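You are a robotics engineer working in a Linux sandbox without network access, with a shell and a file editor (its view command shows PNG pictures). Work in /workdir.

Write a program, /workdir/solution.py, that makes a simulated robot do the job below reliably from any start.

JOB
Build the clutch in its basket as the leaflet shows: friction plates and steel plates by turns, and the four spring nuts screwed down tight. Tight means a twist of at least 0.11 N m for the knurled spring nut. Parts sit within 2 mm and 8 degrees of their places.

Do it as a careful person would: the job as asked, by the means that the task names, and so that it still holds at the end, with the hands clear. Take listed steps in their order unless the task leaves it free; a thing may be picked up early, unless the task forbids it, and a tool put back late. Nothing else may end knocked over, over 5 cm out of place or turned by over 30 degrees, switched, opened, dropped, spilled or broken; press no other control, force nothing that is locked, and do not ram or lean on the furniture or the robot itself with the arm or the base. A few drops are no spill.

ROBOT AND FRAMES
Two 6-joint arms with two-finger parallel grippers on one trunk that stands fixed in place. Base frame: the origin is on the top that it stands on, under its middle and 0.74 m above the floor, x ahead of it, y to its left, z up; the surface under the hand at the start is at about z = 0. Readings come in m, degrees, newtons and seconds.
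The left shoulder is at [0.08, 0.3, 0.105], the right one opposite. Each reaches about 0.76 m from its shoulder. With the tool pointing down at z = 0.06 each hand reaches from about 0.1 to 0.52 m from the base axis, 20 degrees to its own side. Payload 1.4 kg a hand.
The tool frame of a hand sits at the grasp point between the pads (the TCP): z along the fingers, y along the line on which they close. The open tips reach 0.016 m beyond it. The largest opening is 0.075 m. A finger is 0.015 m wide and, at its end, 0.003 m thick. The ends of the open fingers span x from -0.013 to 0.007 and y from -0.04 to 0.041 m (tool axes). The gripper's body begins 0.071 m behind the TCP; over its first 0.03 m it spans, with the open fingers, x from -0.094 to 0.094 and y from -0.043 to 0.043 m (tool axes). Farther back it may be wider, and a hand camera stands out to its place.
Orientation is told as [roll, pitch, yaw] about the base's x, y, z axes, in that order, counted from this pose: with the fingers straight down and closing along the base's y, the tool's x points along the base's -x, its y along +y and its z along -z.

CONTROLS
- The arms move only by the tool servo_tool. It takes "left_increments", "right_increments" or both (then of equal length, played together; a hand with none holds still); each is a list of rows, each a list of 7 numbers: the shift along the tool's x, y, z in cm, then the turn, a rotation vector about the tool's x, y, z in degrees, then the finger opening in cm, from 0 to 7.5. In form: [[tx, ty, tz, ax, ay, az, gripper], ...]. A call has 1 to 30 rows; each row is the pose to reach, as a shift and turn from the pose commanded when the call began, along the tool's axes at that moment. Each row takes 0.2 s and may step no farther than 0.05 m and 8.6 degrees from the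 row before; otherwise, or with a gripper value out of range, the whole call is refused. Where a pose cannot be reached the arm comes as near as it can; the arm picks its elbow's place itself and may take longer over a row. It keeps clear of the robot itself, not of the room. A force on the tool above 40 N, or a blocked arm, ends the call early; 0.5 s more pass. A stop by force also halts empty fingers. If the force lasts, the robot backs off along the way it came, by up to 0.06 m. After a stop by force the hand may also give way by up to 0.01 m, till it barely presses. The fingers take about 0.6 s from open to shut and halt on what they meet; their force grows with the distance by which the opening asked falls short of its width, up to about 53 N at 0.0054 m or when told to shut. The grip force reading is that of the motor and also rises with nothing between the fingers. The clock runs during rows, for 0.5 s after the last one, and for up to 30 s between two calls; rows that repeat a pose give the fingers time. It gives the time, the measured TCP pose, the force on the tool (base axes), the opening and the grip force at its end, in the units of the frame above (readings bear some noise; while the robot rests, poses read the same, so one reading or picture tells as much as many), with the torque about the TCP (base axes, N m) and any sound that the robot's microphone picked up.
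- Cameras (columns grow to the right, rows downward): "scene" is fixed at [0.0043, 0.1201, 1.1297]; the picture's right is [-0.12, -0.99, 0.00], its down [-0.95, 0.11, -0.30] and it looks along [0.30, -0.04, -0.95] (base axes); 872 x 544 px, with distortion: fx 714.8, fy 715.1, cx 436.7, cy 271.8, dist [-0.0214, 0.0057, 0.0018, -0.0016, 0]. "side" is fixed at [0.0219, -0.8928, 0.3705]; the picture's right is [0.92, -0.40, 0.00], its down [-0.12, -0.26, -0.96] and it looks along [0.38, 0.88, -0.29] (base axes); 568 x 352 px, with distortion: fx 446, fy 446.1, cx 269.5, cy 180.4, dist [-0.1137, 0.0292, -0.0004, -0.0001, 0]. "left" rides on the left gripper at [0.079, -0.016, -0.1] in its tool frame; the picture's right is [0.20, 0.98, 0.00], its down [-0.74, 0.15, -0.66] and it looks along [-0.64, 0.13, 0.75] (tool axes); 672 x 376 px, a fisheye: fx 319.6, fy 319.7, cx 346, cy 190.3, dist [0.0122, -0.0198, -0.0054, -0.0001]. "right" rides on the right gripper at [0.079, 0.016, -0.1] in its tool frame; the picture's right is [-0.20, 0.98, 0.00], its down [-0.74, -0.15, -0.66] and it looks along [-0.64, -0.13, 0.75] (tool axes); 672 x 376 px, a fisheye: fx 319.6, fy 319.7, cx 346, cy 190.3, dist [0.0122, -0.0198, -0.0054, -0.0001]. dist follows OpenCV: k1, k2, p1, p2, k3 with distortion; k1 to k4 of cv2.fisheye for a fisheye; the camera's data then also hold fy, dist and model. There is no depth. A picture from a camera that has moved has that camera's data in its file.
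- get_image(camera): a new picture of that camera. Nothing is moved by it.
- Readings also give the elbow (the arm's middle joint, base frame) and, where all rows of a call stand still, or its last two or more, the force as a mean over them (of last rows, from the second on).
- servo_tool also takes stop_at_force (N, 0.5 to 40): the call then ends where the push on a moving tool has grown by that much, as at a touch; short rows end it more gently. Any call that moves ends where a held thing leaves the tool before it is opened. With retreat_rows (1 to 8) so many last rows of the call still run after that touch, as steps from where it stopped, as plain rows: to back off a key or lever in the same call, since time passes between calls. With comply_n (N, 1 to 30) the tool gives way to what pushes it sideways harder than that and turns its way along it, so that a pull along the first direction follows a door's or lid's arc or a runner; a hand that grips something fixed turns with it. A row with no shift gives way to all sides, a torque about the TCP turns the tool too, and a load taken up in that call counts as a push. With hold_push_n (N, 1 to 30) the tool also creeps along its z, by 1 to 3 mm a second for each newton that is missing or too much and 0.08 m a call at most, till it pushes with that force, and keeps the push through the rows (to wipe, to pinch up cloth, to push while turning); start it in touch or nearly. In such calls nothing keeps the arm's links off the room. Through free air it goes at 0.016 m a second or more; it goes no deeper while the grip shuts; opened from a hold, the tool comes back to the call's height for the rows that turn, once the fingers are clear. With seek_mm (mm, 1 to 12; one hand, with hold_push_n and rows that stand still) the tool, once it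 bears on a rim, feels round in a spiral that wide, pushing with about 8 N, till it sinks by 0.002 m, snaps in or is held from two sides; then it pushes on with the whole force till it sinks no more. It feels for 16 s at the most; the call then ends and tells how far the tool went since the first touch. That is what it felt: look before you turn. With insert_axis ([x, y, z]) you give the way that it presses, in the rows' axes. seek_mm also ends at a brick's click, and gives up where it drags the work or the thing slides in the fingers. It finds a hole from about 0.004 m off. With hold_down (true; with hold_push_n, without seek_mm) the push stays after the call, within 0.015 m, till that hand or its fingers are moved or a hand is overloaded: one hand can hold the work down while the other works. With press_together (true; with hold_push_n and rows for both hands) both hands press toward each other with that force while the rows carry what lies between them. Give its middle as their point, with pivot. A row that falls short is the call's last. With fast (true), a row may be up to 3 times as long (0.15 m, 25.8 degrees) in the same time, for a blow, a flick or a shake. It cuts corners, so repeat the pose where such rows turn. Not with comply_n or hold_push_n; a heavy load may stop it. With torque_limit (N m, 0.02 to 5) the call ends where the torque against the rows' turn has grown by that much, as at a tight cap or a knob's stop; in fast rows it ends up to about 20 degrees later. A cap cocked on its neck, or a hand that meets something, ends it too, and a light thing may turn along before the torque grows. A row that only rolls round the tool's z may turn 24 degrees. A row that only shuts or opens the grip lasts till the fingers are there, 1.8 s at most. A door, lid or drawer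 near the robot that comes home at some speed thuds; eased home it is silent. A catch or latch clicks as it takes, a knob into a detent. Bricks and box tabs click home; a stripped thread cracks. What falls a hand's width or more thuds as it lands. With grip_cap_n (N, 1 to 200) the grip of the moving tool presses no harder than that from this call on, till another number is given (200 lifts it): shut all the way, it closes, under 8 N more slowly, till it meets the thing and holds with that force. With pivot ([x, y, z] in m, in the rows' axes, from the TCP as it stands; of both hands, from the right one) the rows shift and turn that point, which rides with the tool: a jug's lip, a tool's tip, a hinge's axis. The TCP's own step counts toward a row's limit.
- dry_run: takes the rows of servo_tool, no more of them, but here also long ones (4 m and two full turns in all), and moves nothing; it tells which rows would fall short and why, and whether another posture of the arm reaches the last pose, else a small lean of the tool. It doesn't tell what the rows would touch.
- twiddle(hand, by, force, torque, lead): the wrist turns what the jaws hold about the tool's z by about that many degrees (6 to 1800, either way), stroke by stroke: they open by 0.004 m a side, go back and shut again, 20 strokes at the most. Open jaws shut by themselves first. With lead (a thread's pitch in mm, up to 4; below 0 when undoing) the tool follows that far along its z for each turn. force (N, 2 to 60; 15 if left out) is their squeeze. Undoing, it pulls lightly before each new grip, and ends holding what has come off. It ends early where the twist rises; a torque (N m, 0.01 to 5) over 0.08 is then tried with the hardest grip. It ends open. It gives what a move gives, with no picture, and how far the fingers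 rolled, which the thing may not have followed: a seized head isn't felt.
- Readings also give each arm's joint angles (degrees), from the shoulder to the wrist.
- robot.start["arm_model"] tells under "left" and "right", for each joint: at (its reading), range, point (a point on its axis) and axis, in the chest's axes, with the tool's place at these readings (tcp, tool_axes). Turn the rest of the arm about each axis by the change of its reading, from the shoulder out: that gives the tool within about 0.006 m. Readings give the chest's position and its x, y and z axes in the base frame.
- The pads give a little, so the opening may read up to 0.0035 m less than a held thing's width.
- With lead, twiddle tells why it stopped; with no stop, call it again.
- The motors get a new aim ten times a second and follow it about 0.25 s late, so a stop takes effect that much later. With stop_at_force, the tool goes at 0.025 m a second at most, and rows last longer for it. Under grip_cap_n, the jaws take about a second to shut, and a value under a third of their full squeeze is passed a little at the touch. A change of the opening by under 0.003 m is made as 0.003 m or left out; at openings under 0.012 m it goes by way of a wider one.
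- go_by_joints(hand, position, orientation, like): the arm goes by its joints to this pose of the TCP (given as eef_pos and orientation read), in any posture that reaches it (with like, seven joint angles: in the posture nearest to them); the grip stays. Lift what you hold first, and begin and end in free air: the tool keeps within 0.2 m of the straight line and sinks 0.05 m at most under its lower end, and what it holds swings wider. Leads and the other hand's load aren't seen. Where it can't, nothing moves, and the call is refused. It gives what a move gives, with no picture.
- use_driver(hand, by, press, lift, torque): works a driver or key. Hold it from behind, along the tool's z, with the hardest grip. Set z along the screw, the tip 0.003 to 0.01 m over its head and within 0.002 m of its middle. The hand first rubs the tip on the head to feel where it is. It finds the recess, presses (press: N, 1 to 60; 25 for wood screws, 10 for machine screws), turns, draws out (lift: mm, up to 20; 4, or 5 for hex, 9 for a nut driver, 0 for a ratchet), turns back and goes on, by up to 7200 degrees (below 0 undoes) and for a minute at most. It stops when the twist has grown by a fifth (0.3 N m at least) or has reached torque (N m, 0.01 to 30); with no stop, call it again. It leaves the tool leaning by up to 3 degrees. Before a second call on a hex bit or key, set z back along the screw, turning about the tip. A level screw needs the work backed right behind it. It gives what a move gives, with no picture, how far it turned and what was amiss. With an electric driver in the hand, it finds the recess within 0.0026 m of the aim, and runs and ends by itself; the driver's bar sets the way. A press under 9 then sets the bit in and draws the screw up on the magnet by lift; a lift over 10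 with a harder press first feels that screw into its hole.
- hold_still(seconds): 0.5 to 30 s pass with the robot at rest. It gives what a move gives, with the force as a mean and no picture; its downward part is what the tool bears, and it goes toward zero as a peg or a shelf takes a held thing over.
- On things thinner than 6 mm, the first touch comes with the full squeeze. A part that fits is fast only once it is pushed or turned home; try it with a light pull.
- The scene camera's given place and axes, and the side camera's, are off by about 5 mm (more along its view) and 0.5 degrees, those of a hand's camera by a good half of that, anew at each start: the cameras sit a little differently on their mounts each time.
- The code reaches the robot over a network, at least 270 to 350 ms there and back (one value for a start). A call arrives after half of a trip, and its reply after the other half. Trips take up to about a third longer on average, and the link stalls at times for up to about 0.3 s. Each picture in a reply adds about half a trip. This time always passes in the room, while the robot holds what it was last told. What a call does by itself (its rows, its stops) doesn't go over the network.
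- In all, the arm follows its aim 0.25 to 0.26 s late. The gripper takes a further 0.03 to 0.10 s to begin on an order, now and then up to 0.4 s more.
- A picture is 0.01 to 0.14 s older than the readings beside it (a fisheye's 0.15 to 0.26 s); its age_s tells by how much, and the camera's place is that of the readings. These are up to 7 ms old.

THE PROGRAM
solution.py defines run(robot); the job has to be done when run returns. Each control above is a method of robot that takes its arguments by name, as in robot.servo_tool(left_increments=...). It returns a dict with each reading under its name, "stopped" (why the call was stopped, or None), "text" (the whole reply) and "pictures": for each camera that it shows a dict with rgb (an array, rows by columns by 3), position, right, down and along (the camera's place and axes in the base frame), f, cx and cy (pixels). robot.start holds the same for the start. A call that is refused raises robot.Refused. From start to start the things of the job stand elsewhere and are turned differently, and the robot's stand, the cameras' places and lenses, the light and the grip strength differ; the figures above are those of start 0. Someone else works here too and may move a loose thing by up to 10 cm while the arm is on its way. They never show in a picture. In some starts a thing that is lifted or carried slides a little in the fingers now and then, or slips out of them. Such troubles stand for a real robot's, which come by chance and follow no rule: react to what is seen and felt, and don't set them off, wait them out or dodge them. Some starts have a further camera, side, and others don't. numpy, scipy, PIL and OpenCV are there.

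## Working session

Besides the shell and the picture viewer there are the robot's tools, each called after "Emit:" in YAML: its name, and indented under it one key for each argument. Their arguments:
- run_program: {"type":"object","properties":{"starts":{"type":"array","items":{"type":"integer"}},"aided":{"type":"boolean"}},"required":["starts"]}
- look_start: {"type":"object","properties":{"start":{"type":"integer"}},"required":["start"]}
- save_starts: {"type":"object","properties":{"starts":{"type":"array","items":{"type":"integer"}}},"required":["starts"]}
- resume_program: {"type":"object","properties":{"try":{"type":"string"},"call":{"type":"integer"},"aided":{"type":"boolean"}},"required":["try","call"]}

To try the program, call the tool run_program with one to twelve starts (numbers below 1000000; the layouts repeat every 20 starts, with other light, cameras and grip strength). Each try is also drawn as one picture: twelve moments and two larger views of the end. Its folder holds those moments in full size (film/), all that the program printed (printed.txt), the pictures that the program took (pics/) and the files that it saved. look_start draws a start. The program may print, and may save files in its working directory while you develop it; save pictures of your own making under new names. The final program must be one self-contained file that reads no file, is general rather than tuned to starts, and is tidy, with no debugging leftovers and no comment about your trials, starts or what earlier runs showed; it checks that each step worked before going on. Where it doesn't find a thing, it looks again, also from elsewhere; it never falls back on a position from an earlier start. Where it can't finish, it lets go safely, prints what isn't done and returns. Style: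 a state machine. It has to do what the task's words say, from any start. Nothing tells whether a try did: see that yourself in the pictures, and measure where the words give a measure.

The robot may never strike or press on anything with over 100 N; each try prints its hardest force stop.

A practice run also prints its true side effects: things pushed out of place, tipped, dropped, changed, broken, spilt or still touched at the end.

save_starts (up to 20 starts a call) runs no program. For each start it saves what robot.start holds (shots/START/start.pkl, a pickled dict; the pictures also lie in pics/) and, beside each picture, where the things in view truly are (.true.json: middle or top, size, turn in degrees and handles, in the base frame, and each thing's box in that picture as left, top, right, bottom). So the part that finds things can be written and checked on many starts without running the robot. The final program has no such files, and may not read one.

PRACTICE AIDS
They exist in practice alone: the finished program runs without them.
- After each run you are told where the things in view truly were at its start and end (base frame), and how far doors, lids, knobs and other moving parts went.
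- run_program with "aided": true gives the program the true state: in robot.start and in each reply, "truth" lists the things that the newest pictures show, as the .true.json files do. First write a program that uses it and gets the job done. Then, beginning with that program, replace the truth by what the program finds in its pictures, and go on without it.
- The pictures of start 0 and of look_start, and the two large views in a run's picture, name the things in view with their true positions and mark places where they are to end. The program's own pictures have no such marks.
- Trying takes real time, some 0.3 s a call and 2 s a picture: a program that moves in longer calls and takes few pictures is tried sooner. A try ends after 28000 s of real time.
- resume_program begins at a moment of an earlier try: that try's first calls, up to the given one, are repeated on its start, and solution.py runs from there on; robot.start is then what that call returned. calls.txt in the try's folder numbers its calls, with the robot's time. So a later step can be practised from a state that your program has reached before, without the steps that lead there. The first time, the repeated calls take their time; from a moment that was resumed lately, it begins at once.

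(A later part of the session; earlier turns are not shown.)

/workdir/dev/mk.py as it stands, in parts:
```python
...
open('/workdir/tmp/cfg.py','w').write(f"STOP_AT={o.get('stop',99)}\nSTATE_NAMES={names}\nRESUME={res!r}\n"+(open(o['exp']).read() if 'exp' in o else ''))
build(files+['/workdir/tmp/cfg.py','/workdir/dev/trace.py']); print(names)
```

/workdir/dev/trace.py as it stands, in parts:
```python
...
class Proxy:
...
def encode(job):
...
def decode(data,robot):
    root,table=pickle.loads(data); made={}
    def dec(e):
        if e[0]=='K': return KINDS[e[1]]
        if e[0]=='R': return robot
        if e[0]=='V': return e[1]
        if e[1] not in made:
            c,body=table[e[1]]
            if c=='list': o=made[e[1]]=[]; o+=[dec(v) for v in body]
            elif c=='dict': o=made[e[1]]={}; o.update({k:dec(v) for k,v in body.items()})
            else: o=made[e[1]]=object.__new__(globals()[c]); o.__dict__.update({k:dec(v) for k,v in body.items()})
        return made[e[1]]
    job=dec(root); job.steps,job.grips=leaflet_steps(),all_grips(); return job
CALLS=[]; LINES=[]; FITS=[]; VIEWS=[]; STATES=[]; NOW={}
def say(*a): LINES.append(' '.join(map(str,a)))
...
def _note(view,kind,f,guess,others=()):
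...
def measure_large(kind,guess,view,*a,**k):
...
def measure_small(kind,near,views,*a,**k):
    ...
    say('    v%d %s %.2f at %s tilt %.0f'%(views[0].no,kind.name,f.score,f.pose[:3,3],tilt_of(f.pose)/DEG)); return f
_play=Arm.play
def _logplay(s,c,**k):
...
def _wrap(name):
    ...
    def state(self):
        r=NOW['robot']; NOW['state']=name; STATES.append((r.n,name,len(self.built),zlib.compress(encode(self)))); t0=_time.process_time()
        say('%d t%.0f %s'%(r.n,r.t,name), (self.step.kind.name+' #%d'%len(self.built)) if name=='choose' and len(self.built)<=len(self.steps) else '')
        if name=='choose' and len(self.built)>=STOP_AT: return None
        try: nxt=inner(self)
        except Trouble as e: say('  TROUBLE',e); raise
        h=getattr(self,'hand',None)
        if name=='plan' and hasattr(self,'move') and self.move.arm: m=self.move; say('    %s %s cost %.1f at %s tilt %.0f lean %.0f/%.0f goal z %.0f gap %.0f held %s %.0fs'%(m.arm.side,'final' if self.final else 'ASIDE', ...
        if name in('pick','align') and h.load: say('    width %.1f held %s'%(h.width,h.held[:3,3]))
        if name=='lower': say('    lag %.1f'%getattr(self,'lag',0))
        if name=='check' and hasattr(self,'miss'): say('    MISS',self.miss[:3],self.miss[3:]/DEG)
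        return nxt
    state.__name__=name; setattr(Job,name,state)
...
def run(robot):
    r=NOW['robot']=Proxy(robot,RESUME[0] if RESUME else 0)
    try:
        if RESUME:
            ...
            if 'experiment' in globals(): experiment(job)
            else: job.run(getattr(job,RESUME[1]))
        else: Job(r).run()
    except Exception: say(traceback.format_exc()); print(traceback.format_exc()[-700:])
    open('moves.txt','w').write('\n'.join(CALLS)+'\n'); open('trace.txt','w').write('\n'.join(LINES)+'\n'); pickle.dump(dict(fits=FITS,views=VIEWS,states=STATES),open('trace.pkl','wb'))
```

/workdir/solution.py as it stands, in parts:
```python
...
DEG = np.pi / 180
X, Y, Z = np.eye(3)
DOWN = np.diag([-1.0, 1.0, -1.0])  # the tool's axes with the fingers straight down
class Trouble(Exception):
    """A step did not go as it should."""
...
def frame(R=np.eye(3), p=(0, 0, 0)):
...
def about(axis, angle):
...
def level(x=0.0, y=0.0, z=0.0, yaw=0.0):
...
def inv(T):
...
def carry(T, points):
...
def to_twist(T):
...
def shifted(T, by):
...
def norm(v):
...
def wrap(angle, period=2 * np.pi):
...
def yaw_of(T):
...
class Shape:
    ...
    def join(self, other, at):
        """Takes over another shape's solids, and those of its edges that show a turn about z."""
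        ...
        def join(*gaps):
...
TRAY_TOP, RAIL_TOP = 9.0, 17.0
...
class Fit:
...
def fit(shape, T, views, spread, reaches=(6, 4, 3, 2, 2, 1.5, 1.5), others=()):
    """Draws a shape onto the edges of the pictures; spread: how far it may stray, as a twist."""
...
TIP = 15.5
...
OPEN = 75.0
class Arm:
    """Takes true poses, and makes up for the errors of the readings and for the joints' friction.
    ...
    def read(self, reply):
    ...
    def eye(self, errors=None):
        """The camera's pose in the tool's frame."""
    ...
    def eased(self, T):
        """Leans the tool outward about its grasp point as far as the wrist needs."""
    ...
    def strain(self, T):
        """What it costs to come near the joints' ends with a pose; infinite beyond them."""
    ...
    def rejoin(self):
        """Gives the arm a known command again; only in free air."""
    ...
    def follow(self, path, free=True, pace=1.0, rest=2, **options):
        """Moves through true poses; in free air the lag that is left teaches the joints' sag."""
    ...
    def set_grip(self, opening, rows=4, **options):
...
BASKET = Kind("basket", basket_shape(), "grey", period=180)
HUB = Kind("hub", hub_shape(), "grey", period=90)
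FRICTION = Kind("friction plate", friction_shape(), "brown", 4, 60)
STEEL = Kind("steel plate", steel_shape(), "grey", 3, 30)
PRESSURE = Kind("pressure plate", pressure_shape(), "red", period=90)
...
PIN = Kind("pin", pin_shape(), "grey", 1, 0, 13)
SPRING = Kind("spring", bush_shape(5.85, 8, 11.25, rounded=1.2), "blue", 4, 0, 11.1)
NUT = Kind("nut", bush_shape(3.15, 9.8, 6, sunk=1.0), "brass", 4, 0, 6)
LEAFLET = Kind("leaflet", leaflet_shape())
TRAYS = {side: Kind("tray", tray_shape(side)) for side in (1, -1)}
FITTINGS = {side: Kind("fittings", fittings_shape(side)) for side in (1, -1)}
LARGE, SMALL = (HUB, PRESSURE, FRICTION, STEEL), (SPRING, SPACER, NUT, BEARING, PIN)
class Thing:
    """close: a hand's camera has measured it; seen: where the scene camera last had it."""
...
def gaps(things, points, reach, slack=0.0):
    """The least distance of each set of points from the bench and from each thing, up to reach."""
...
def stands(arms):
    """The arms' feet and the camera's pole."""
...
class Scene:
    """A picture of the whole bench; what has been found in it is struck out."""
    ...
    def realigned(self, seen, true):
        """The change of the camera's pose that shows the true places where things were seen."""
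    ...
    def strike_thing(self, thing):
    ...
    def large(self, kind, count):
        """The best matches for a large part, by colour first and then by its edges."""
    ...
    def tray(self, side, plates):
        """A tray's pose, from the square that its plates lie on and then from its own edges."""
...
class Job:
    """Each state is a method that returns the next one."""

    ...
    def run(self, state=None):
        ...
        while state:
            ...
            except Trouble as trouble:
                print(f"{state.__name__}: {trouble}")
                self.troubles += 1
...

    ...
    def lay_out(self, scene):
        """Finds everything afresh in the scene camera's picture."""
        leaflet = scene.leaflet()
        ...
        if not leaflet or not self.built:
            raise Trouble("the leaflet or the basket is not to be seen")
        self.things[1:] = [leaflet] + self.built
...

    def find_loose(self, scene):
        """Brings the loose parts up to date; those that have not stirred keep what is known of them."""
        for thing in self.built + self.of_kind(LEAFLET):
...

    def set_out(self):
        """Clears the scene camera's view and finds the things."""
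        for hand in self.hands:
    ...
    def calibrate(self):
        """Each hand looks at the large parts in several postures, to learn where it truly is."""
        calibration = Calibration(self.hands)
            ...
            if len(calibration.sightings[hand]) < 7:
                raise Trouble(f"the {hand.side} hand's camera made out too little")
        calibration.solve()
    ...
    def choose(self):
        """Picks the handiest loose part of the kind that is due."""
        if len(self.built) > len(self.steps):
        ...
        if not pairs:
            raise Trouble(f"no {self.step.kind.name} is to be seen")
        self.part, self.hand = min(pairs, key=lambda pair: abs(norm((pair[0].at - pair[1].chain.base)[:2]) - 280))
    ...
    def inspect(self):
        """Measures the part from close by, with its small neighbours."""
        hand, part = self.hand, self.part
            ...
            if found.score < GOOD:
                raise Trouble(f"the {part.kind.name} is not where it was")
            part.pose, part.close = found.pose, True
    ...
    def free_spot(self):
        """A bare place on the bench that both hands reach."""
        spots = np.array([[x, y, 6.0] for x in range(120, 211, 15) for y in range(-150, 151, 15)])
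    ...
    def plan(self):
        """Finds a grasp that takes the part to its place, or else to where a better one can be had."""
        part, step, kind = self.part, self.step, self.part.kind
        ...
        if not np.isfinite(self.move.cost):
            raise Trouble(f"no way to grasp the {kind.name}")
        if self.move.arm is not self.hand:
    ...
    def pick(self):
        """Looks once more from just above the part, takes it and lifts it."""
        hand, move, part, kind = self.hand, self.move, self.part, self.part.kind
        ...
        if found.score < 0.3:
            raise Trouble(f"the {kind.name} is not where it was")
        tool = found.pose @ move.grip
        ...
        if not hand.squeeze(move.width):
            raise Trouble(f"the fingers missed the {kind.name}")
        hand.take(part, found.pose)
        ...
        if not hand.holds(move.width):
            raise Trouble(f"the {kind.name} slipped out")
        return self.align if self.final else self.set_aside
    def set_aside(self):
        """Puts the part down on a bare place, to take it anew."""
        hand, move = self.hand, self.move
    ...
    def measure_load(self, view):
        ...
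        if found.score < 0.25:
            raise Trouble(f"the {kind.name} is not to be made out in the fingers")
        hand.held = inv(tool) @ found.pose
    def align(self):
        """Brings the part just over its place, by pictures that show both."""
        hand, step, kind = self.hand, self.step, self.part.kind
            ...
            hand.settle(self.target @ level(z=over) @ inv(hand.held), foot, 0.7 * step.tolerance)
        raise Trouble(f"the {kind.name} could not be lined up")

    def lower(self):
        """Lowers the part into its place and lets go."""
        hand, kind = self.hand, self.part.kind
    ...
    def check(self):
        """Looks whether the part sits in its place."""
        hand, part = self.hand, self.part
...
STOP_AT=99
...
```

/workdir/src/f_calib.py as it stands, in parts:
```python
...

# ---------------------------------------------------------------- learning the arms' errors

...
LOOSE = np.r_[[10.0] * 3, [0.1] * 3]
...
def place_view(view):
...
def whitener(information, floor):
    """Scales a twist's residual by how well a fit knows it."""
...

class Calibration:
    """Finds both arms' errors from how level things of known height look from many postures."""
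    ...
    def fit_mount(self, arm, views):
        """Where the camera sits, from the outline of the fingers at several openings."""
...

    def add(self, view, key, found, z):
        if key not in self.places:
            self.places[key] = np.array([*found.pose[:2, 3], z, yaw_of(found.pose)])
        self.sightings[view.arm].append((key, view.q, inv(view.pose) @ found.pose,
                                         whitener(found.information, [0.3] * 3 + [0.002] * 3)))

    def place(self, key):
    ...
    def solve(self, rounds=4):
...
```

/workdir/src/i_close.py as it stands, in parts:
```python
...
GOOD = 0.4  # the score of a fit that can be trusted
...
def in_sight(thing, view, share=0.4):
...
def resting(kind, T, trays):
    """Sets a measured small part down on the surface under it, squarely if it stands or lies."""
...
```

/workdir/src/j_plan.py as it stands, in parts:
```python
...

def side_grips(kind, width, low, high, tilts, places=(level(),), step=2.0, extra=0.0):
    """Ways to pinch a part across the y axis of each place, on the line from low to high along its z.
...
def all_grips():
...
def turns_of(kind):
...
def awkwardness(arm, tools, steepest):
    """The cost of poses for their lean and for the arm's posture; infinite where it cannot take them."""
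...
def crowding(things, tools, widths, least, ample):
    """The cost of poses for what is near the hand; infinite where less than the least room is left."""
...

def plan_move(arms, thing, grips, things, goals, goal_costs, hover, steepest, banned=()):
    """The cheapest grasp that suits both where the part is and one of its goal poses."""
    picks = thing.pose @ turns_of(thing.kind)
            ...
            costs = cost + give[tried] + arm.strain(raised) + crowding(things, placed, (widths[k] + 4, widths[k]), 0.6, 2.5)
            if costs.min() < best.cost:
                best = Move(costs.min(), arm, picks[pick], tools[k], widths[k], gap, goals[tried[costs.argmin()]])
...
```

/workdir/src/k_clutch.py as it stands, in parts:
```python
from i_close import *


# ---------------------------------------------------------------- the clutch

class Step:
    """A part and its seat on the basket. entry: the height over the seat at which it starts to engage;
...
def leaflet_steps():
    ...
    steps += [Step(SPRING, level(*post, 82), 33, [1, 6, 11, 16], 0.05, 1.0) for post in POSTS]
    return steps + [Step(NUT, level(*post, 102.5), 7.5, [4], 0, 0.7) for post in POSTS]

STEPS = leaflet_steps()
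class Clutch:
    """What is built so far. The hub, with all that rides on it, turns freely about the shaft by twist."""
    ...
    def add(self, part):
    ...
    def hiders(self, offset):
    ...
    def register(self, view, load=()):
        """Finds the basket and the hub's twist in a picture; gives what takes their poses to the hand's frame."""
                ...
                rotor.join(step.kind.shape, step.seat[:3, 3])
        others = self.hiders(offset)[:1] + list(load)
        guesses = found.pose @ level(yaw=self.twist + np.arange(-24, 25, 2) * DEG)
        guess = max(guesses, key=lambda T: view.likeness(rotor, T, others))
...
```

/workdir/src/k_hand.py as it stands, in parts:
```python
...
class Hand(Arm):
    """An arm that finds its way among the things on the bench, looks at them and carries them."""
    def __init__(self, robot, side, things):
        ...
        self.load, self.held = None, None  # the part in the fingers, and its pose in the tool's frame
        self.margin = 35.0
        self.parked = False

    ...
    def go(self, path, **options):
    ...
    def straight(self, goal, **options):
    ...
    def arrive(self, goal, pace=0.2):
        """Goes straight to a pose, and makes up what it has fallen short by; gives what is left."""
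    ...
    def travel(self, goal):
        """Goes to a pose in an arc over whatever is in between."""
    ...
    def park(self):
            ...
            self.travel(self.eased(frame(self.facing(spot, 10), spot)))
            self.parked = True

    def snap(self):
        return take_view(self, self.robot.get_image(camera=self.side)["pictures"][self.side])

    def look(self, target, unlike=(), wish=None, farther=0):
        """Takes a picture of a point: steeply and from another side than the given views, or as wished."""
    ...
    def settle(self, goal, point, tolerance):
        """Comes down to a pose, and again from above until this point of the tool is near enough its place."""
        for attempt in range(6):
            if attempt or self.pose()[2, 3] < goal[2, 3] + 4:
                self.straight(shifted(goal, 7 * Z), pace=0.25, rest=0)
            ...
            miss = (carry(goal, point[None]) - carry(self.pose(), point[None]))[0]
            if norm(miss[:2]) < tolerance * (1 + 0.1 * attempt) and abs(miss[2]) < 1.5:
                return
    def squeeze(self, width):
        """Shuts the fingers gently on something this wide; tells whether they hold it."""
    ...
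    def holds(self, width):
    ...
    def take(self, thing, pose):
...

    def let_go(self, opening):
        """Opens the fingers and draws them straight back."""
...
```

```bash
cd /workdir && cp -r src tmp/src_v1 && python3 - <<'EOF'
import re
def sub(f,a,b,n=1):
    t=open(f).read(); assert t.count(a)>=1,(f,a); open(f,'w').write(t.replace(a,b) if n==0 else t.replace(a,b,n))
f='src/k_clutch.py'
sub(f,'Step(NUT, level(*post, 102.5), 7.5, [4], 0, 0.7)','Step(NUT, level(*post, 101), 9, [THREAD], 0, 0.7)')
sub(f,'''class Step:''','''THREAD = 6.0  # how far over its seat a nut rests on the stud before it is screwed down


class Step:''')
sub(f,'''        others = self.hiders(offset)[:1] + list(load)
''','''        if not len(rotor.points):
            return offset
        others = self.hiders(offset)[:1] + list(load)
''')
open(f,'a').write('''
    def find_due(self, view):
        """Looks for the part that is due at and over its seat; gives the seat and the fit, in the hand's frame."""
        kind = self.step.kind
        offset = self.register(view, [(kind.shape, self.seat(self.step))] if kind in (HUB, FRICTION, STEEL) else [])
        seat, others = offset @ self.seat(self.step), self.hiders(offset)
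        if kind in LARGE:
            return seat, measure_large(kind, seat, view, 3, range(0, 21, 4), (0,), (0, 7), others, [3, 3, 3, 0.05, 0.05, 0.05])
        fits = [fit(kind.shape, seat @ level(z=rise), [view], [0.3, 0.3, 3, 0.02, 0.02, 0.001], (3, 2, 2, 1.5), others)
                for rise in range(0, 13, 2)]
        return seat, max(fits, key=lambda found: found.score)
''')
f='src/k_hand.py'
sub(f,'''            self.parked = True
''','''            self.parked = True
        if not self.sure:
            self.rejoin()
''')
sub(f,'for attempt in range(6):\n            if attempt or self','for attempt in range(3):\n            if attempt or self')
sub(f,'tolerance * (1 + 0.1 * attempt) and abs(miss[2]) < 1.5','tolerance * (1 + 0.2 * attempt) and abs(miss[2]) < 2')
t=open(f).read(); i=t.index('    def let_go'); t=t[:i]+'''    def sink(self, goal, slack):
        """Lowers the load to a pose, feeling about if it stays too far above; tells whether it came near enough."""
        self.straight(goal, pace=0.07, free=False)
        angles = np.arange(0, 4 * np.pi, 0.5)
        for radius in (2, 4):
            if self.pose()[2, 3] > goal[2, 3] + slack:
                spiral = about(Z, angles)[..., 0] * radius * np.sin(angles / 4)[:, None]
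                self.go(shifted(goal, np.vstack([spiral, 0 * Z])), pace=0.04, free=False)
        return self.pose()[2, 3] <= goal[2, 3] + slack

    def twist(self, centres, grip, torque):
        """Turns what the fingers hold through these poses; gives the pose reached and whether the torque stopped it."""
        stopped = not self.follow(shifted(centres @ grip, -1.5 * Z), free=False, torque_limit=torque)
        if stopped and "torque" not in (self.reply["stopped"] or ""):
            raise Trouble(f"the {self.side} arm stopped short in a turn")
        reached = np.abs(yaw_of(inv(centres @ grip @ frame(DOWN)) @ self.pose() @ frame(DOWN))).argmin()
        self.straight(centres[reached] @ grip, free=False, rest=0)
        return reached, stopped

    def let_go(self, opening, clear=0.0):
        """Opens the fingers and draws them straight back, until their tips are over the given height."""
        self.set_grip(opening, 6)
        if self.load:
            self.load, self.sag = None, self.bare_sag
        tool = self.pose()
        back = max(25, (clear - carry(tool, Z[None] * TIP)[0, 2]) / max(-tool[2, 2], 0.5))
        self.straight(tool @ frame(p=-25 * Z), pace=0.25, rest=2 * (back == 25))
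        if back > 25:
            self.straight(self.eased(shifted(tool @ frame(p=-25 * Z), (25 - back) * tool[2, 2] * Z)), pace=0.5)
'''
open(f,'w').write(t)
f='src/j_plan.py'
open(f,'a').write('''

def stroke_room(arm, centre, grip, things, sweep=150):
    """For each turn of a nut's pose in steps of 5 degrees clockwise, how many more steps the hand can give it."""
    tools = centre @ level(yaw=-np.arange(0, 360, 5) * DEG) @ grip
    free = np.isfinite(awkwardness(arm, tools, 50) + crowding(things, tools, (NUT_OPENING,), -0.5, 1))
    ahead = (np.arange(72)[:, None] + np.arange(sweep // 5 + 1)) % 72
    return np.cumprod(free[ahead], 1).sum(1) - 1, awkwardness(arm, tools, 50)[ahead]


def plan_stroke(arm, centre, things):
    """The grip on a nut from which the hand can turn it farthest, and the angles of that stroke."""
    options = []
    for tilt in (0, -10, 10, -20, 20):
        grip = frame(about(Y, tilt * DEG) @ DOWN) @ frame(p=[0, 0, 3.5 - TIP])
        room, costs = stroke_room(arm, centre, grip, things)
        first = np.argmax(room - np.minimum(costs, 1).mean(1))
        options.append((room[first] - 0.4 * abs(tilt), level(yaw=-5 * first * DEG) @ grip, room[first]))
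    _, grip, room = max(options, key=lambda option: option[0])
    return grip, -np.arange(room + 1) * 5 * DEG
''')
sub(f,'def side_grips','NUT_OPENING = 26.5\n\n\ndef side_grips')
EOF
cat > src/l_job.py <<'EOF'
from k_hand import *


# ---------------------------------------------------------------- the job

TIGHT = 0.15, 0.18  # N m: the twist that ends a nut's run, and the twist that confirms it
CLUTCH_TOP = 118.0
PATIENCE = 8  # troubles with one part before giving up


class Job:
    """Each state is a method that returns the next one."""

    def __init__(self, robot):
        self.robot, self.things = robot, []
        self.hands = [Hand(robot, side, self.things) for side in ("left", "right")]
        self.things.append(stands(self.hands))
        self.grips, self.correction = all_grips(), np.eye(4)
        self.clutch = self.hand = None
        self.begin_step()

    def begin_step(self):
        self.part = self.move = None
        self.inside = self.tight = False  # the part has been let go in the clutch; the nut is screwed down
        self.banned, self.snags, self.troubles = [], [], 0

    def run(self, state):
        while state:
            try:
                state = state()
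            except (Trouble, self.robot.Refused) as trouble:
                print(f"{state.__name__}: {trouble}")
                self.troubles += 1
                state = None if state == self.give_up else self.recover if self.troubles <= PATIENCE else self.give_up

    @property
    def step(self):
        return self.clutch.step

    @property
    def built(self):
        return [self.clutch.basket] + self.clutch.parts

    def seat(self):
        return self.clutch.seat(self.step)

    def of_kind(self, *kinds):
        return [thing for thing in self.things if thing.kind in kinds]

    def loose(self, *kinds):
        return [thing for thing in self.of_kind(*kinds) if thing not in self.built]

    def around_part(self):
        return [thing for thing in self.things if thing is not self.part]

    # ------------------------------------------------------------ finding things

    def overview(self):
        for hand in self.hands:
            hand.park()
        return Scene(self.robot.get_image(camera="scene")["pictures"]["scene"], self.correction, self.hands)

    def lay_out(self, scene):
        """Finds everything afresh in the scene camera's picture."""
        leaflet = scene.leaflet()
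        if leaflet:
            scene.strike_thing(leaflet)
        baskets = scene.large(BASKET, 1)
        if not leaflet or not baskets:
            raise Trouble("the leaflet or the basket is not to be seen")
        self.clutch = Clutch(baskets[0])
        self.things[1:] = [leaflet] + baskets
        self.find_loose(scene)
        for side, kind in ((1, FRICTION), (-1, STEEL)):
            if self.loose(kind):
                pose = scene.tray(side, self.loose(kind))
                self.things += [Thing(TRAYS[side], pose), Thing(FITTINGS[side], pose)]

    def find_loose(self, scene):
        """Brings the loose parts up to date; those that have not stirred keep what is known of them."""
        for thing in self.built + self.of_kind(LEAFLET):
            scene.strike_thing(thing)
        for kind in LARGE + SMALL:
            count, known = kind.count - len(self.of_kind(kind)) + len(self.loose(kind)), self.loose(kind)
            self.things[:] = [thing for thing in self.things if thing not in known]
            for thing in (scene.large if kind in LARGE else scene.small)(kind, count) if count else []:
                self.things.append(next((old for old in known if old.close and norm((old.seen - thing.seen)[:2]) < 3), thing))

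    def set_out(self):
        """Clears the scene camera's view and finds the things."""
        for hand in self.hands:
            if hand.command is None:
                hand.rejoin()
                hand.straight(shifted(hand.pose(), 50 * Z), rest=0)
        self.scene = self.overview()
        self.lay_out(self.scene)
        return self.calibrate

    def calibrate(self):
        """Each hand looks at the large parts in several postures, to learn where it truly is."""
        calibration = Calibration(self.hands)
        marks = self.of_kind(BASKET, HUB, FRICTION, STEEL)
        for hand in self.hands:
            near = sorted(self.loose(FRICTION, STEEL, PRESSURE), key=lambda thing: norm(thing.at - hand.chain.base))[:4]
            targets = [thing.at for thing in near] + [thing.at + 33 * Z for thing in self.of_kind(BASKET) * 4 + self.loose(HUB)]
            wishes = [(0, -70), (12, 70), (0, 0), (25, -35), (0, -70), (25, 0), (0, 70), (0, 0), (25, 0)]
            views = []
            for target, (lean, roll), hand.grip in zip(targets, wishes, [75, 40, 15, 55] + [75] * 5):
                views.append(hand.look(target, wish=(lean, roll * hand.sign), farther=20))
            hand.park()
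            calibration.fit_mount(hand, views[:6])
            for view in views:
                calibration.study(view, marks)
            if len(calibration.sightings[hand]) < 7:
                raise Trouble(f"the {hand.side} hand's camera made out too little")
        calibration.solve()
        places = [calibration.place(thing) for thing in calibration.places]
        self.correction = self.correction @ self.scene.realigned([thing.seen for thing in calibration.places],
                                                                 [T[:3, 3] for T in places])
        basket = calibration.place(self.clutch.basket)
        self.lay_out(self.overview())
        self.clutch.basket.pose = basket
        for hand in self.hands:
            hand.margin, hand.calibrated = 14.0, True
        return self.choose

    def survey(self):
        self.find_loose(self.overview())
        return self.choose

    def choose(self):
        """Picks the handiest loose part of the kind that is due."""
        def effort(part, hand):
            return abs(norm((part.at - hand.chain.base)[:2]) - 280) + 200 * sum(norm(at - part.at) < 20 for at in self.snags)

        pairs = [(part, hand) for part in self.loose(self.step.kind) for hand in self.hands]
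        if not pairs:
            raise Trouble(f"no {self.step.kind.name} is to be seen")
        self.part, self.hand = min(pairs, key=lambda pair: effort(*pair))
        return self.inspect

    def inspect(self):
        """Measures the part from close by, with its small neighbours."""
        hand, part = self.hand, self.part
        hand.grip = OPEN
        views, found = [], Fit(part.pose)
        while len(views) < (2 if part.kind in LARGE else 4) and found.score < GOOD:
            if part.kind in LARGE:
                views.append(hand.look(part.at + part.kind.hull[:, 2].mean() * Z, views, farther=15))
                tilts = (0, 8, 16) if part.kind is PRESSURE else (0,)
                found = measure_large(part.kind, part.pose, views[-1], 12, (-4, 4), (-10, -5, 0, 5, 10), tilts)
            else:
                views.append(hand.look(part.at, views))
                found = measure_small(part.kind, part.at, views, self.things, 14)
        if found.score < 0.3:
            raise Trouble(f"the {part.kind.name} is not where it was")
        self.note(part, found)
        for thing in self.loose(*SMALL) if part.kind in SMALL else []:
            if thing is not part and norm(thing.at - part.at) < 60:
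                self.note(thing, measure_small(thing.kind, thing.at, views, self.things, 14))
        return self.plan

    def note(self, thing, found):
        if found.score >= 0.3:
            trays = self.of_kind(*TRAYS.values())
            thing.pose, thing.close = resting(thing.kind, found.pose, trays) if thing.kind in SMALL else found.pose, True

    # ------------------------------------------------------------ fetching a part

    def free_spot(self):
        """A bare place on the bench that both hands reach."""
        spots = np.array([[x, y, 6.0] for x in range(120, 211, 15) for y in range(-150, 151, 15)])
        room = gaps(self.around_part(), spots[:, None], 60)[1:].min(0)
        return spots[np.argmax(room - 0.05 * np.abs(spots[:, 1]) + 0.02 * spots[:, 0])] * [1, 1, 0]

    def plan(self):
        """Finds a grasp that takes the part to its place, or else to where a better one can be had."""
        part, step, kind = self.part, self.step, self.part.kind
        things, turns = self.around_part(), turns_of(kind)
        goals = (self.seat() @ level(z=step.drops)[:, None] @ turns).reshape(-1, 4, 4)
        costs = np.repeat((step.drops - step.drops.min()) * step.drop_cost, len(turns))
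        self.move = plan_move(self.hands, part, self.grips[kind], things, goals, costs, self.seat()[2, 3] + step.entry + 14,
                              60 if kind is PIN else 42, self.banned, 45 * DEG * (kind is NUT))
        self.final = True
        if not np.isfinite(self.move.cost) and kind in SMALL:
            self.final, spot = False, self.free_spot()
            leeway = {SPRING: 24, PIN: 0}.get(kind, 36)
            for tips in ([tip for tip in range(-36, 37, 12) if abs(tip) <= leeway and leeway], [-90, 90]):
                poses = [frame(about(Y, tip * DEG)) for tip in tips]
                poses = [shifted(T, Z * (0.5 - carry(T, kind.hull)[:, 2].min())) for T in poses]
                if poses and not np.isfinite(self.move.cost):
                    goals = (level(*spot) @ turns @ np.array(poses)[:, None]).reshape(-1, 4, 4)
                    costs = np.repeat((wrap(np.array(tips), 90) / max(leeway, 1)) ** 2, len(turns))
                    self.move = plan_move(self.hands, part, self.grips[kind], things, goals, costs, 0, 50, self.banned)
        if not np.isfinite(self.move.cost):
            raise Trouble(f"no way to grasp the {kind.name}")
        if self.move.arm is not self.hand:
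            self.hand.park()
            self.hand = self.move.arm
        return self.pick

    def pick(self):
        """Looks once more from just above the part, takes it and lifts it."""
        hand, move, part, kind = self.hand, self.move, self.part, self.part.kind
        hand.grip = min(OPEN, move.width + 2 * move.gap)
        hand.travel(hand.eased(move.pick @ move.grip @ frame(p=-38 * Z)))
        view = hand.snap()
        others = hiders(thing for thing in self.of_kind(BASKET, *LARGE) if thing is not part and norm(thing.at - part.at) < 150)
        found = measure_large(kind, move.pick, view, 6, others=others, spread=LOOSE if kind in LARGE else [3, 3, 0.3, 0.02, 0.02, 0.01])
        if found.score < 0.3:
            raise Trouble(f"the {kind.name} is not where it was")
        move.pick = found.pose
        self.banned.append(move.pick @ move.grip)
        hand.straight(move.pick @ move.grip @ frame(p=-18 * Z), pace=0.4)
        hand.arrive(move.pick @ move.grip)
        if not hand.squeeze(move.width):
            raise Trouble(f"the fingers missed the {kind.name}")
        hand.take(part, move.pick)
        if kind in SMALL:
            hand.held[1, 3] = inv(move.grip)[1, 3]
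        hand.straight(shifted(hand.pose(), 35 * Z), pace=0.25)
        if not hand.holds(move.width):
            raise Trouble(f"the {kind.name} slipped out")
        return self.align if self.final else self.set_aside

    def put_down(self, pose):
        hand = self.hand
        hand.travel(hand.eased(shifted(pose @ inv(hand.held), 25 * Z)))
        hand.arrive(pose @ inv(hand.held))
        hand.let_go(min(OPEN, self.move.width + 2 * self.move.gap))
        self.part.pose, self.part.close = level(*pose[:2, 3], 10) if self.part.kind in SMALL else pose, False

    def set_aside(self):
        """Puts the part down on a bare place, to take it anew."""
        self.put_down(self.move.goal)
        self.banned = []
        self.troubles += 0.5
        return self.inspect if self.troubles <= PATIENCE else self.give_up

    # ------------------------------------------------------------ putting a part in

    def measure_load(self, view):
        hand, kind = self.hand, self.part.kind
        tool = hand.pose()
        found = measure_large(kind, tool @ hand.held, view, 6, spread=LOOSE / 2 if kind in LARGE else [1, 0.5, 0.6, 0.02, 0.05, 0.001])
        if found.score < 0.25:
            raise Trouble(f"the {kind.name} is not to be made out in the fingers")
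        hand.held = inv(tool) @ found.pose

    def align(self):
        """Brings the part just over its place, by pictures that show both."""
        hand, step, kind = self.hand, self.step, self.part.kind
        turn = level(yaw=yaw_of(inv(self.seat()) @ self.move.goal))
        self.drop = (inv(self.seat()) @ self.move.goal)[2, 3]
        over = max(step.entry + 4, self.drop)
        hand.travel(self.seat() @ level(z=step.entry + 14) @ turn @ inv(hand.held))
        for attempt in range(6):
            if not hand.holds(self.move.width):
                raise Trouble(f"the {kind.name} slipped out")
            view = hand.snap()
            self.measure_load(view)
            self.target = self.clutch.register(view, [(kind.shape, hand.pose() @ hand.held)]) @ self.seat() @ turn
            foot = carry(hand.held, Z[None] * kind.hull[:, 2].min())[0]
            miss = to_twist(inv(self.target @ level(z=over)) @ hand.pose() @ hand.held)
            aside = carry(inv(self.target) @ hand.pose(), foot[None])[0, :2]
            worst = max(norm(aside) / step.tolerance, abs(miss[2]) / 2.5, norm(miss[3:]) / DEG / (1 if kind in LARGE else 3))
            if attempt and worst < 0.8 + 0.2 * attempt:
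                return self.lower
            hand.settle(self.target @ level(z=over) @ inv(hand.held), foot, 0.7 * step.tolerance)
        raise Trouble(f"the {kind.name} could not be lined up")

    def lower(self):
        """Lowers the part into its place and lets go."""
        hand, step, kind = self.hand, self.step, self.part.kind
        if self.drop < step.entry - 3.5:
            trial = max(step.entry - 7, self.drop - 2.5)
            if not hand.sink(self.target @ level(z=trial) @ inv(hand.held), step.entry - 2 - trial):
                raise Trouble(f"the {kind.name} does not go in")
        goal = self.target @ level(z=self.drop) @ inv(hand.held)
        if kind is NUT:
            return self.catch_thread
        if hand.pose()[2, 3] > goal[2, 3] + 1:
            hand.sink(goal, 4)
        self.lag = hand.pose()[2, 3] - goal[2, 3]
        if not hand.holds(self.move.width):
            raise Trouble(f"the {kind.name} slipped out")
        return self.release

    def release(self):
        self.inside, self.part.pose, self.part.close = True, self.seat() @ level(z=THREAD * (self.part.kind is NUT)), True
        self.hand.let_go(self.move.width + 4, CLUTCH_TOP)
        return self.reach_nut if self.part.kind is NUT else self.check

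    def sight_nut(self):
        """The seat of the nut in the hand's frame, and the nut's height over it."""
        seat, found = self.clutch.find_due(self.hand.snap())
        height = (inv(seat) @ found.pose)[2, 3]
        if found.score < GOOD or height > THREAD + 1.2:
            raise Trouble("the nut is not on its stud")
        return seat, height

    def catch_thread(self):
        """Presses the nut on its stud and gives it a first turn, so that it stays when let go."""
        hand, grip = self.hand, inv(self.hand.held)
        centre = self.target @ level(z=THREAD)
        hand.straight(shifted(centre @ grip, -3 * Z), pace=0.07, free=False)
        self.sight_nut()
        room = stroke_room(hand, centre, grip, self.around_part(), 120)[0][0]
        hand.twist(centre @ level(yaw=-np.arange(max(room, 1) + 1) * 5 * DEG), grip, TIGHT[0])
        return self.release

    def reach_nut(self):
        """Sets the open fingers round the nut where they can turn it farthest."""
        hand = self.hand
        self.stroke = plan_stroke(hand, self.seat() @ level(z=2), self.around_part())
        if len(self.stroke[1]) < 4:
            raise Trouble("the nut cannot be turned")
        hand.grip, self.stops, self.turned = NUT_OPENING, 0, 0.0
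        hand.travel(hand.eased(self.seat() @ level(z=THREAD + 20) @ self.stroke[0]))
        return self.screw

    def screw(self):
        """One stroke. The nut also draws the hub round, until the studs are on the base's diagonals."""
        hand, (grip, angles) = self.hand, self.stroke
        seat, height = self.sight_nut()
        if self.turned > 9 * 360 * DEG or self.stops > 2:
            raise Trouble("the nut does not come down tight")
        hand.arrive(seat @ level(z=height) @ grip)
        if not hand.squeeze(2 * NUT.radius):
            raise Trouble("the fingers missed the nut")
        astray = self.clutch.twist * (abs(self.clutch.twist) > 2 * DEG and height < THREAD - 1)
        swing = level(yaw=np.linspace(0, -np.clip(astray, -6 * DEG, 6 * DEG), len(angles)))
        seats = seat @ inv(self.step.seat) @ swing @ self.step.seat @ level(z=height)
        reached, stopped = hand.twist(seats @ level(yaw=angles), grip, TIGHT[self.stops > 0])
        self.turned, self.stops = self.turned - angles[reached], self.stops + 1 if stopped else 0
        if self.stops >= 2 and height < 1.5:
            self.tight = True
            hand.let_go(NUT_OPENING, CLUTCH_TOP)
            return self.check
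        hand.set_grip(NUT_OPENING, 5)
        hand.go(seats[reached] @ level(yaw=angles[reached::-1]) @ grip)
        return self.screw

    def check(self):
        """Looks whether the part sits in its place."""
        hand, kind, views = self.hand, self.part.kind, []
        hand.grip = OPEN
        for _ in range(3):
            views.append(hand.look(self.seat()[:3, 3], views))
            seat, found = self.clutch.find_due(views[-1])
            self.miss = miss = to_twist(inv(seat) @ found.pose)
            if found.score > 0.3 and norm(miss[:2]) < 2 and abs(miss[2]) < 2 and norm(miss[3:5]) < 2.5 * DEG:
                self.clutch.add(self.part)
                self.begin_step()
                return self.survey if len(self.clutch.parts) < len(STEPS) else self.finish
        self.troubles = PATIENCE
        raise Trouble(f"the {kind.name} does not sit in its place")

    # ------------------------------------------------------------ troubles and the end

    def free_hands(self):
        """Lets go of whatever is not safely held, and lifts the hands clear."""
        for hand in self.hands:
            if hand.load and hand.holds(self.move.width):
                hand.straight(hand.eased(shifted(hand.pose(), 30 * Z)), pace=0.25)
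            elif not hand.parked:
                hand.let_go(min(OPEN, max(hand.width, self.move.width) + 7) if hand.grip == 0 else hand.grip, CLUTCH_TOP)
            if not hand.sure:
                hand.rejoin()

    def recover(self):
        """Gets the hands free and takes the step up again."""
        self.free_hands()
        if not self.hands[0].calibrated:
            return self.set_out
        if self.inside:
            return self.reach_nut if self.part.kind is NUT and not self.tight else self.check
        if self.hand and self.hand.load:
            if self.final and int(self.troubles) % 3:
                return self.align
            self.put_down(self.move.pick)
        if self.part:
            self.snags.append(self.part.at)
            self.part.close = False
        return self.survey

    def give_up(self):
        """Puts back what is held, takes the hands away and tells what is left."""
        done = len(self.clutch.parts) if self.clutch else 0
        print("Not done:", ", ".join(step.kind.name for step in STEPS[done:]))
        self.free_hands()
        if self.hand and self.hand.load:
            self.put_down(self.move.pick)
        for hand in self.hands:
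            hand.park()

    def finish(self):
        for hand in self.hands:
            hand.park()
        print("The clutch is built and its four nuts are tight.")


def run(robot):
    job = Job(robot)
    job.run(job.set_out)
EOF
python3 - <<'EOF'
def sub(f,a,b,n=1):
    t=open(f).read(); assert t.count(a)>=1,(f,a); open(f,'w').write(t.replace(a,b) if n==0 else t.replace(a,b,n))
f='/workdir/src/j_plan.py'
sub(f,'hover, steepest, banned=()):\n    """The cheapest grasp that suits both where the part is and one of its goal poses."""','hover, steepest, banned=(), swing=0.0):\n    """The cheapest grasp that suits both where the part is and one of its goal poses, with room to swing it there."""')
sub(f,'''            if costs.min() < best.cost:''','''            costs += np.minimum(arm.strain(goals[tried] @ level(yaw=-swing) @ tools[k]), 2) * (swing > 0)
            if costs.min() < best.cost:''')
f='/workdir/src/k_hand.py'
sub(f,'''        self.margin = 35.0
        self.parked = False''','''        self.margin = 35.0
        self.parked = self.calibrated = False''')
# the calibration's use of pictures
f='/workdir/src/i_close.py'
t=open('/workdir/src/f_calib.py').read()
i=t.index('class Calibration'); cal=t[i:]
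open('/workdir/src/f_calib.py','w').write(t[:i].rstrip()+'\n')
cal=cal.replace('''    def add(self, view, key, found, z):
        if key not in self.places:
            self.places[key] = np.array([*found.pose[:2, 3], z, yaw_of(found.pose)])
        self.sightings[view.arm].append((key, view.q, inv(view.pose) @ found.pose,
                                         whitener(found.information, [0.3] * 3 + [0.002] * 3)))
''','''    def study(self, view, things):
        """Measures those of the things that a picture shows, and brings the errors and the things up to date."""
        place_view(view)
        sightings = self.sightings[view.arm]
        known = {sighting[0] for sighting in sightings}
        for thing in things:
            if in_sight(thing, view):
                search = (15,) if thing in known and len(sightings) >= 4 else (36, (-8, 0, 8), (-3, 0, 3))
                found = measure_large(thing.kind, thing.pose, view, *search)
                if found.score > GOOD:
                    z = RAIL_TOP * (thing.kind in (FRICTION, STEEL))
                    self.places.setdefault(thing, np.array([*found.pose[:2, 3], z, yaw_of(found.pose)]))
                    sightings.append((thing, view.q, inv(view.pose) @ found.pose,
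                                      whitener(found.information, [0.3] * 3 + [0.002] * 3)))
        self.solve(2)
        for thing in self.places:
            thing.pose = self.place(thing)
''')
open('/workdir/src/i_learn.py','w').write('from i_close import *\n\n\n# ---------------------------------------------------------------- learning the arms\' errors\n\n'+cal)
sub('/workdir/src/f_calib.py',"learning the arms' errors","pictures from the hands")
sub('/workdir/src/j_plan.py','from i_close import','from i_learn import')
f='/workdir/dev/trace.py'
sub(f,"job=dec(root); job.steps,job.grips=leaflet_steps(),all_grips(); return job","job=dec(root); job.grips=all_grips(); return job")
sub(f,"STATES.append((r.n,name,len(self.built),zlib.compress(encode(self))))","nb=len(self.built) if self.clutch else 0; STATES.append((r.n,name,nb,zlib.compress(encode(self))))")
sub(f,"(self.step.kind.name+' #%d'%len(self.built)) if name=='choose' and len(self.built)<=len(self.steps) else '')","(self.step.kind.name+' #%d'%nb) if name=='choose' else '')")
sub(f,"if name=='choose' and len(self.built)>=STOP_AT","if name=='choose' and nb>=STOP_AT")
sub(f,"        if name=='check' and hasattr(self,'miss'): say('    MISS',self.miss[:3],self.miss[3:]/DEG)\n","        if name=='screw': say('    turned %.0f stops %d sweep %.0f'%(self.turned/DEG,self.stops,-self.stroke[1][-1]/DEG))\n")
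sub(f,"else: Job(r).run()","else: job=Job(r); job.run(job.set_out)")
sub(f,"_play=Arm.play","""_fd=Clutch.find_due
def _find_due(s,view):
    seat,f=_fd(s,view); d=to_twist(inv(seat)@f.pose); _note(view,s.step.kind,f,seat,s.hiders(seat@inv(s.seat(s.step))))
    say('    DUE v%d %s %.2f n%d'%(view.no,s.step.kind.name,f.score,f.count),d[:3],d[3:]/DEG,'twist %.1f'%(s.twist/DEG)); return seat,f
Clutch.find_due=_find_due
_sink=Hand.sink
def _logsink(s,goal,slack):
    n=NOW['robot'].n; r=_sink(s,goal,slack); say('    sink',r,'lag %.1f of %.1f'%(s.pose()[2,3]-goal[2,3],slack),'WIGGLED' if NOW['robot'].n>n+1 else ''); return r
Hand.sink=_logsink
_play=Arm.play""")
sub(f,"        except Trouble as e: say('  TROUBLE',e); raise","        except (Trouble,r.Refused) as e: say('  TROUBLE',e); raise")
sub(f,"if name=='plan' and hasattr(self,'move') and self.move.arm","if name=='plan' and self.move and self.move.arm")
sub(f,"    open('moves.txt','w')","    print('t %.0f cpu %.0f'%(r.t,_time.process_time()))\n    open('moves.txt','w')")
sub('/workdir/dev/mk.py',"names=sorted(set(re.findall(r'(?:return|else|state =|state=|or) self\\.(\\w+)\\b(?![(.\\[])',src))","names=sorted(set(re.findall(r'(?:return|else|state =|state=|or) self\\.(\\w+)\\b(?![(.\\[])',src))")
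EOF
cd /workdir && python3 dev/mk.py && python3 -c "import solution" && python3 -m pyflakes solution.py 2>&1 | head
```

```text
['align', 'calibrate', 'catch_thread', 'check', 'choose', 'finish', 'give_up', 'inspect', 'lower', 'pick', 'plan', 'reach_nut', 'recover', 'release', 'screw', 'set_aside', 'set_out', 'survey']
python3.13: No module named pyflakes
```

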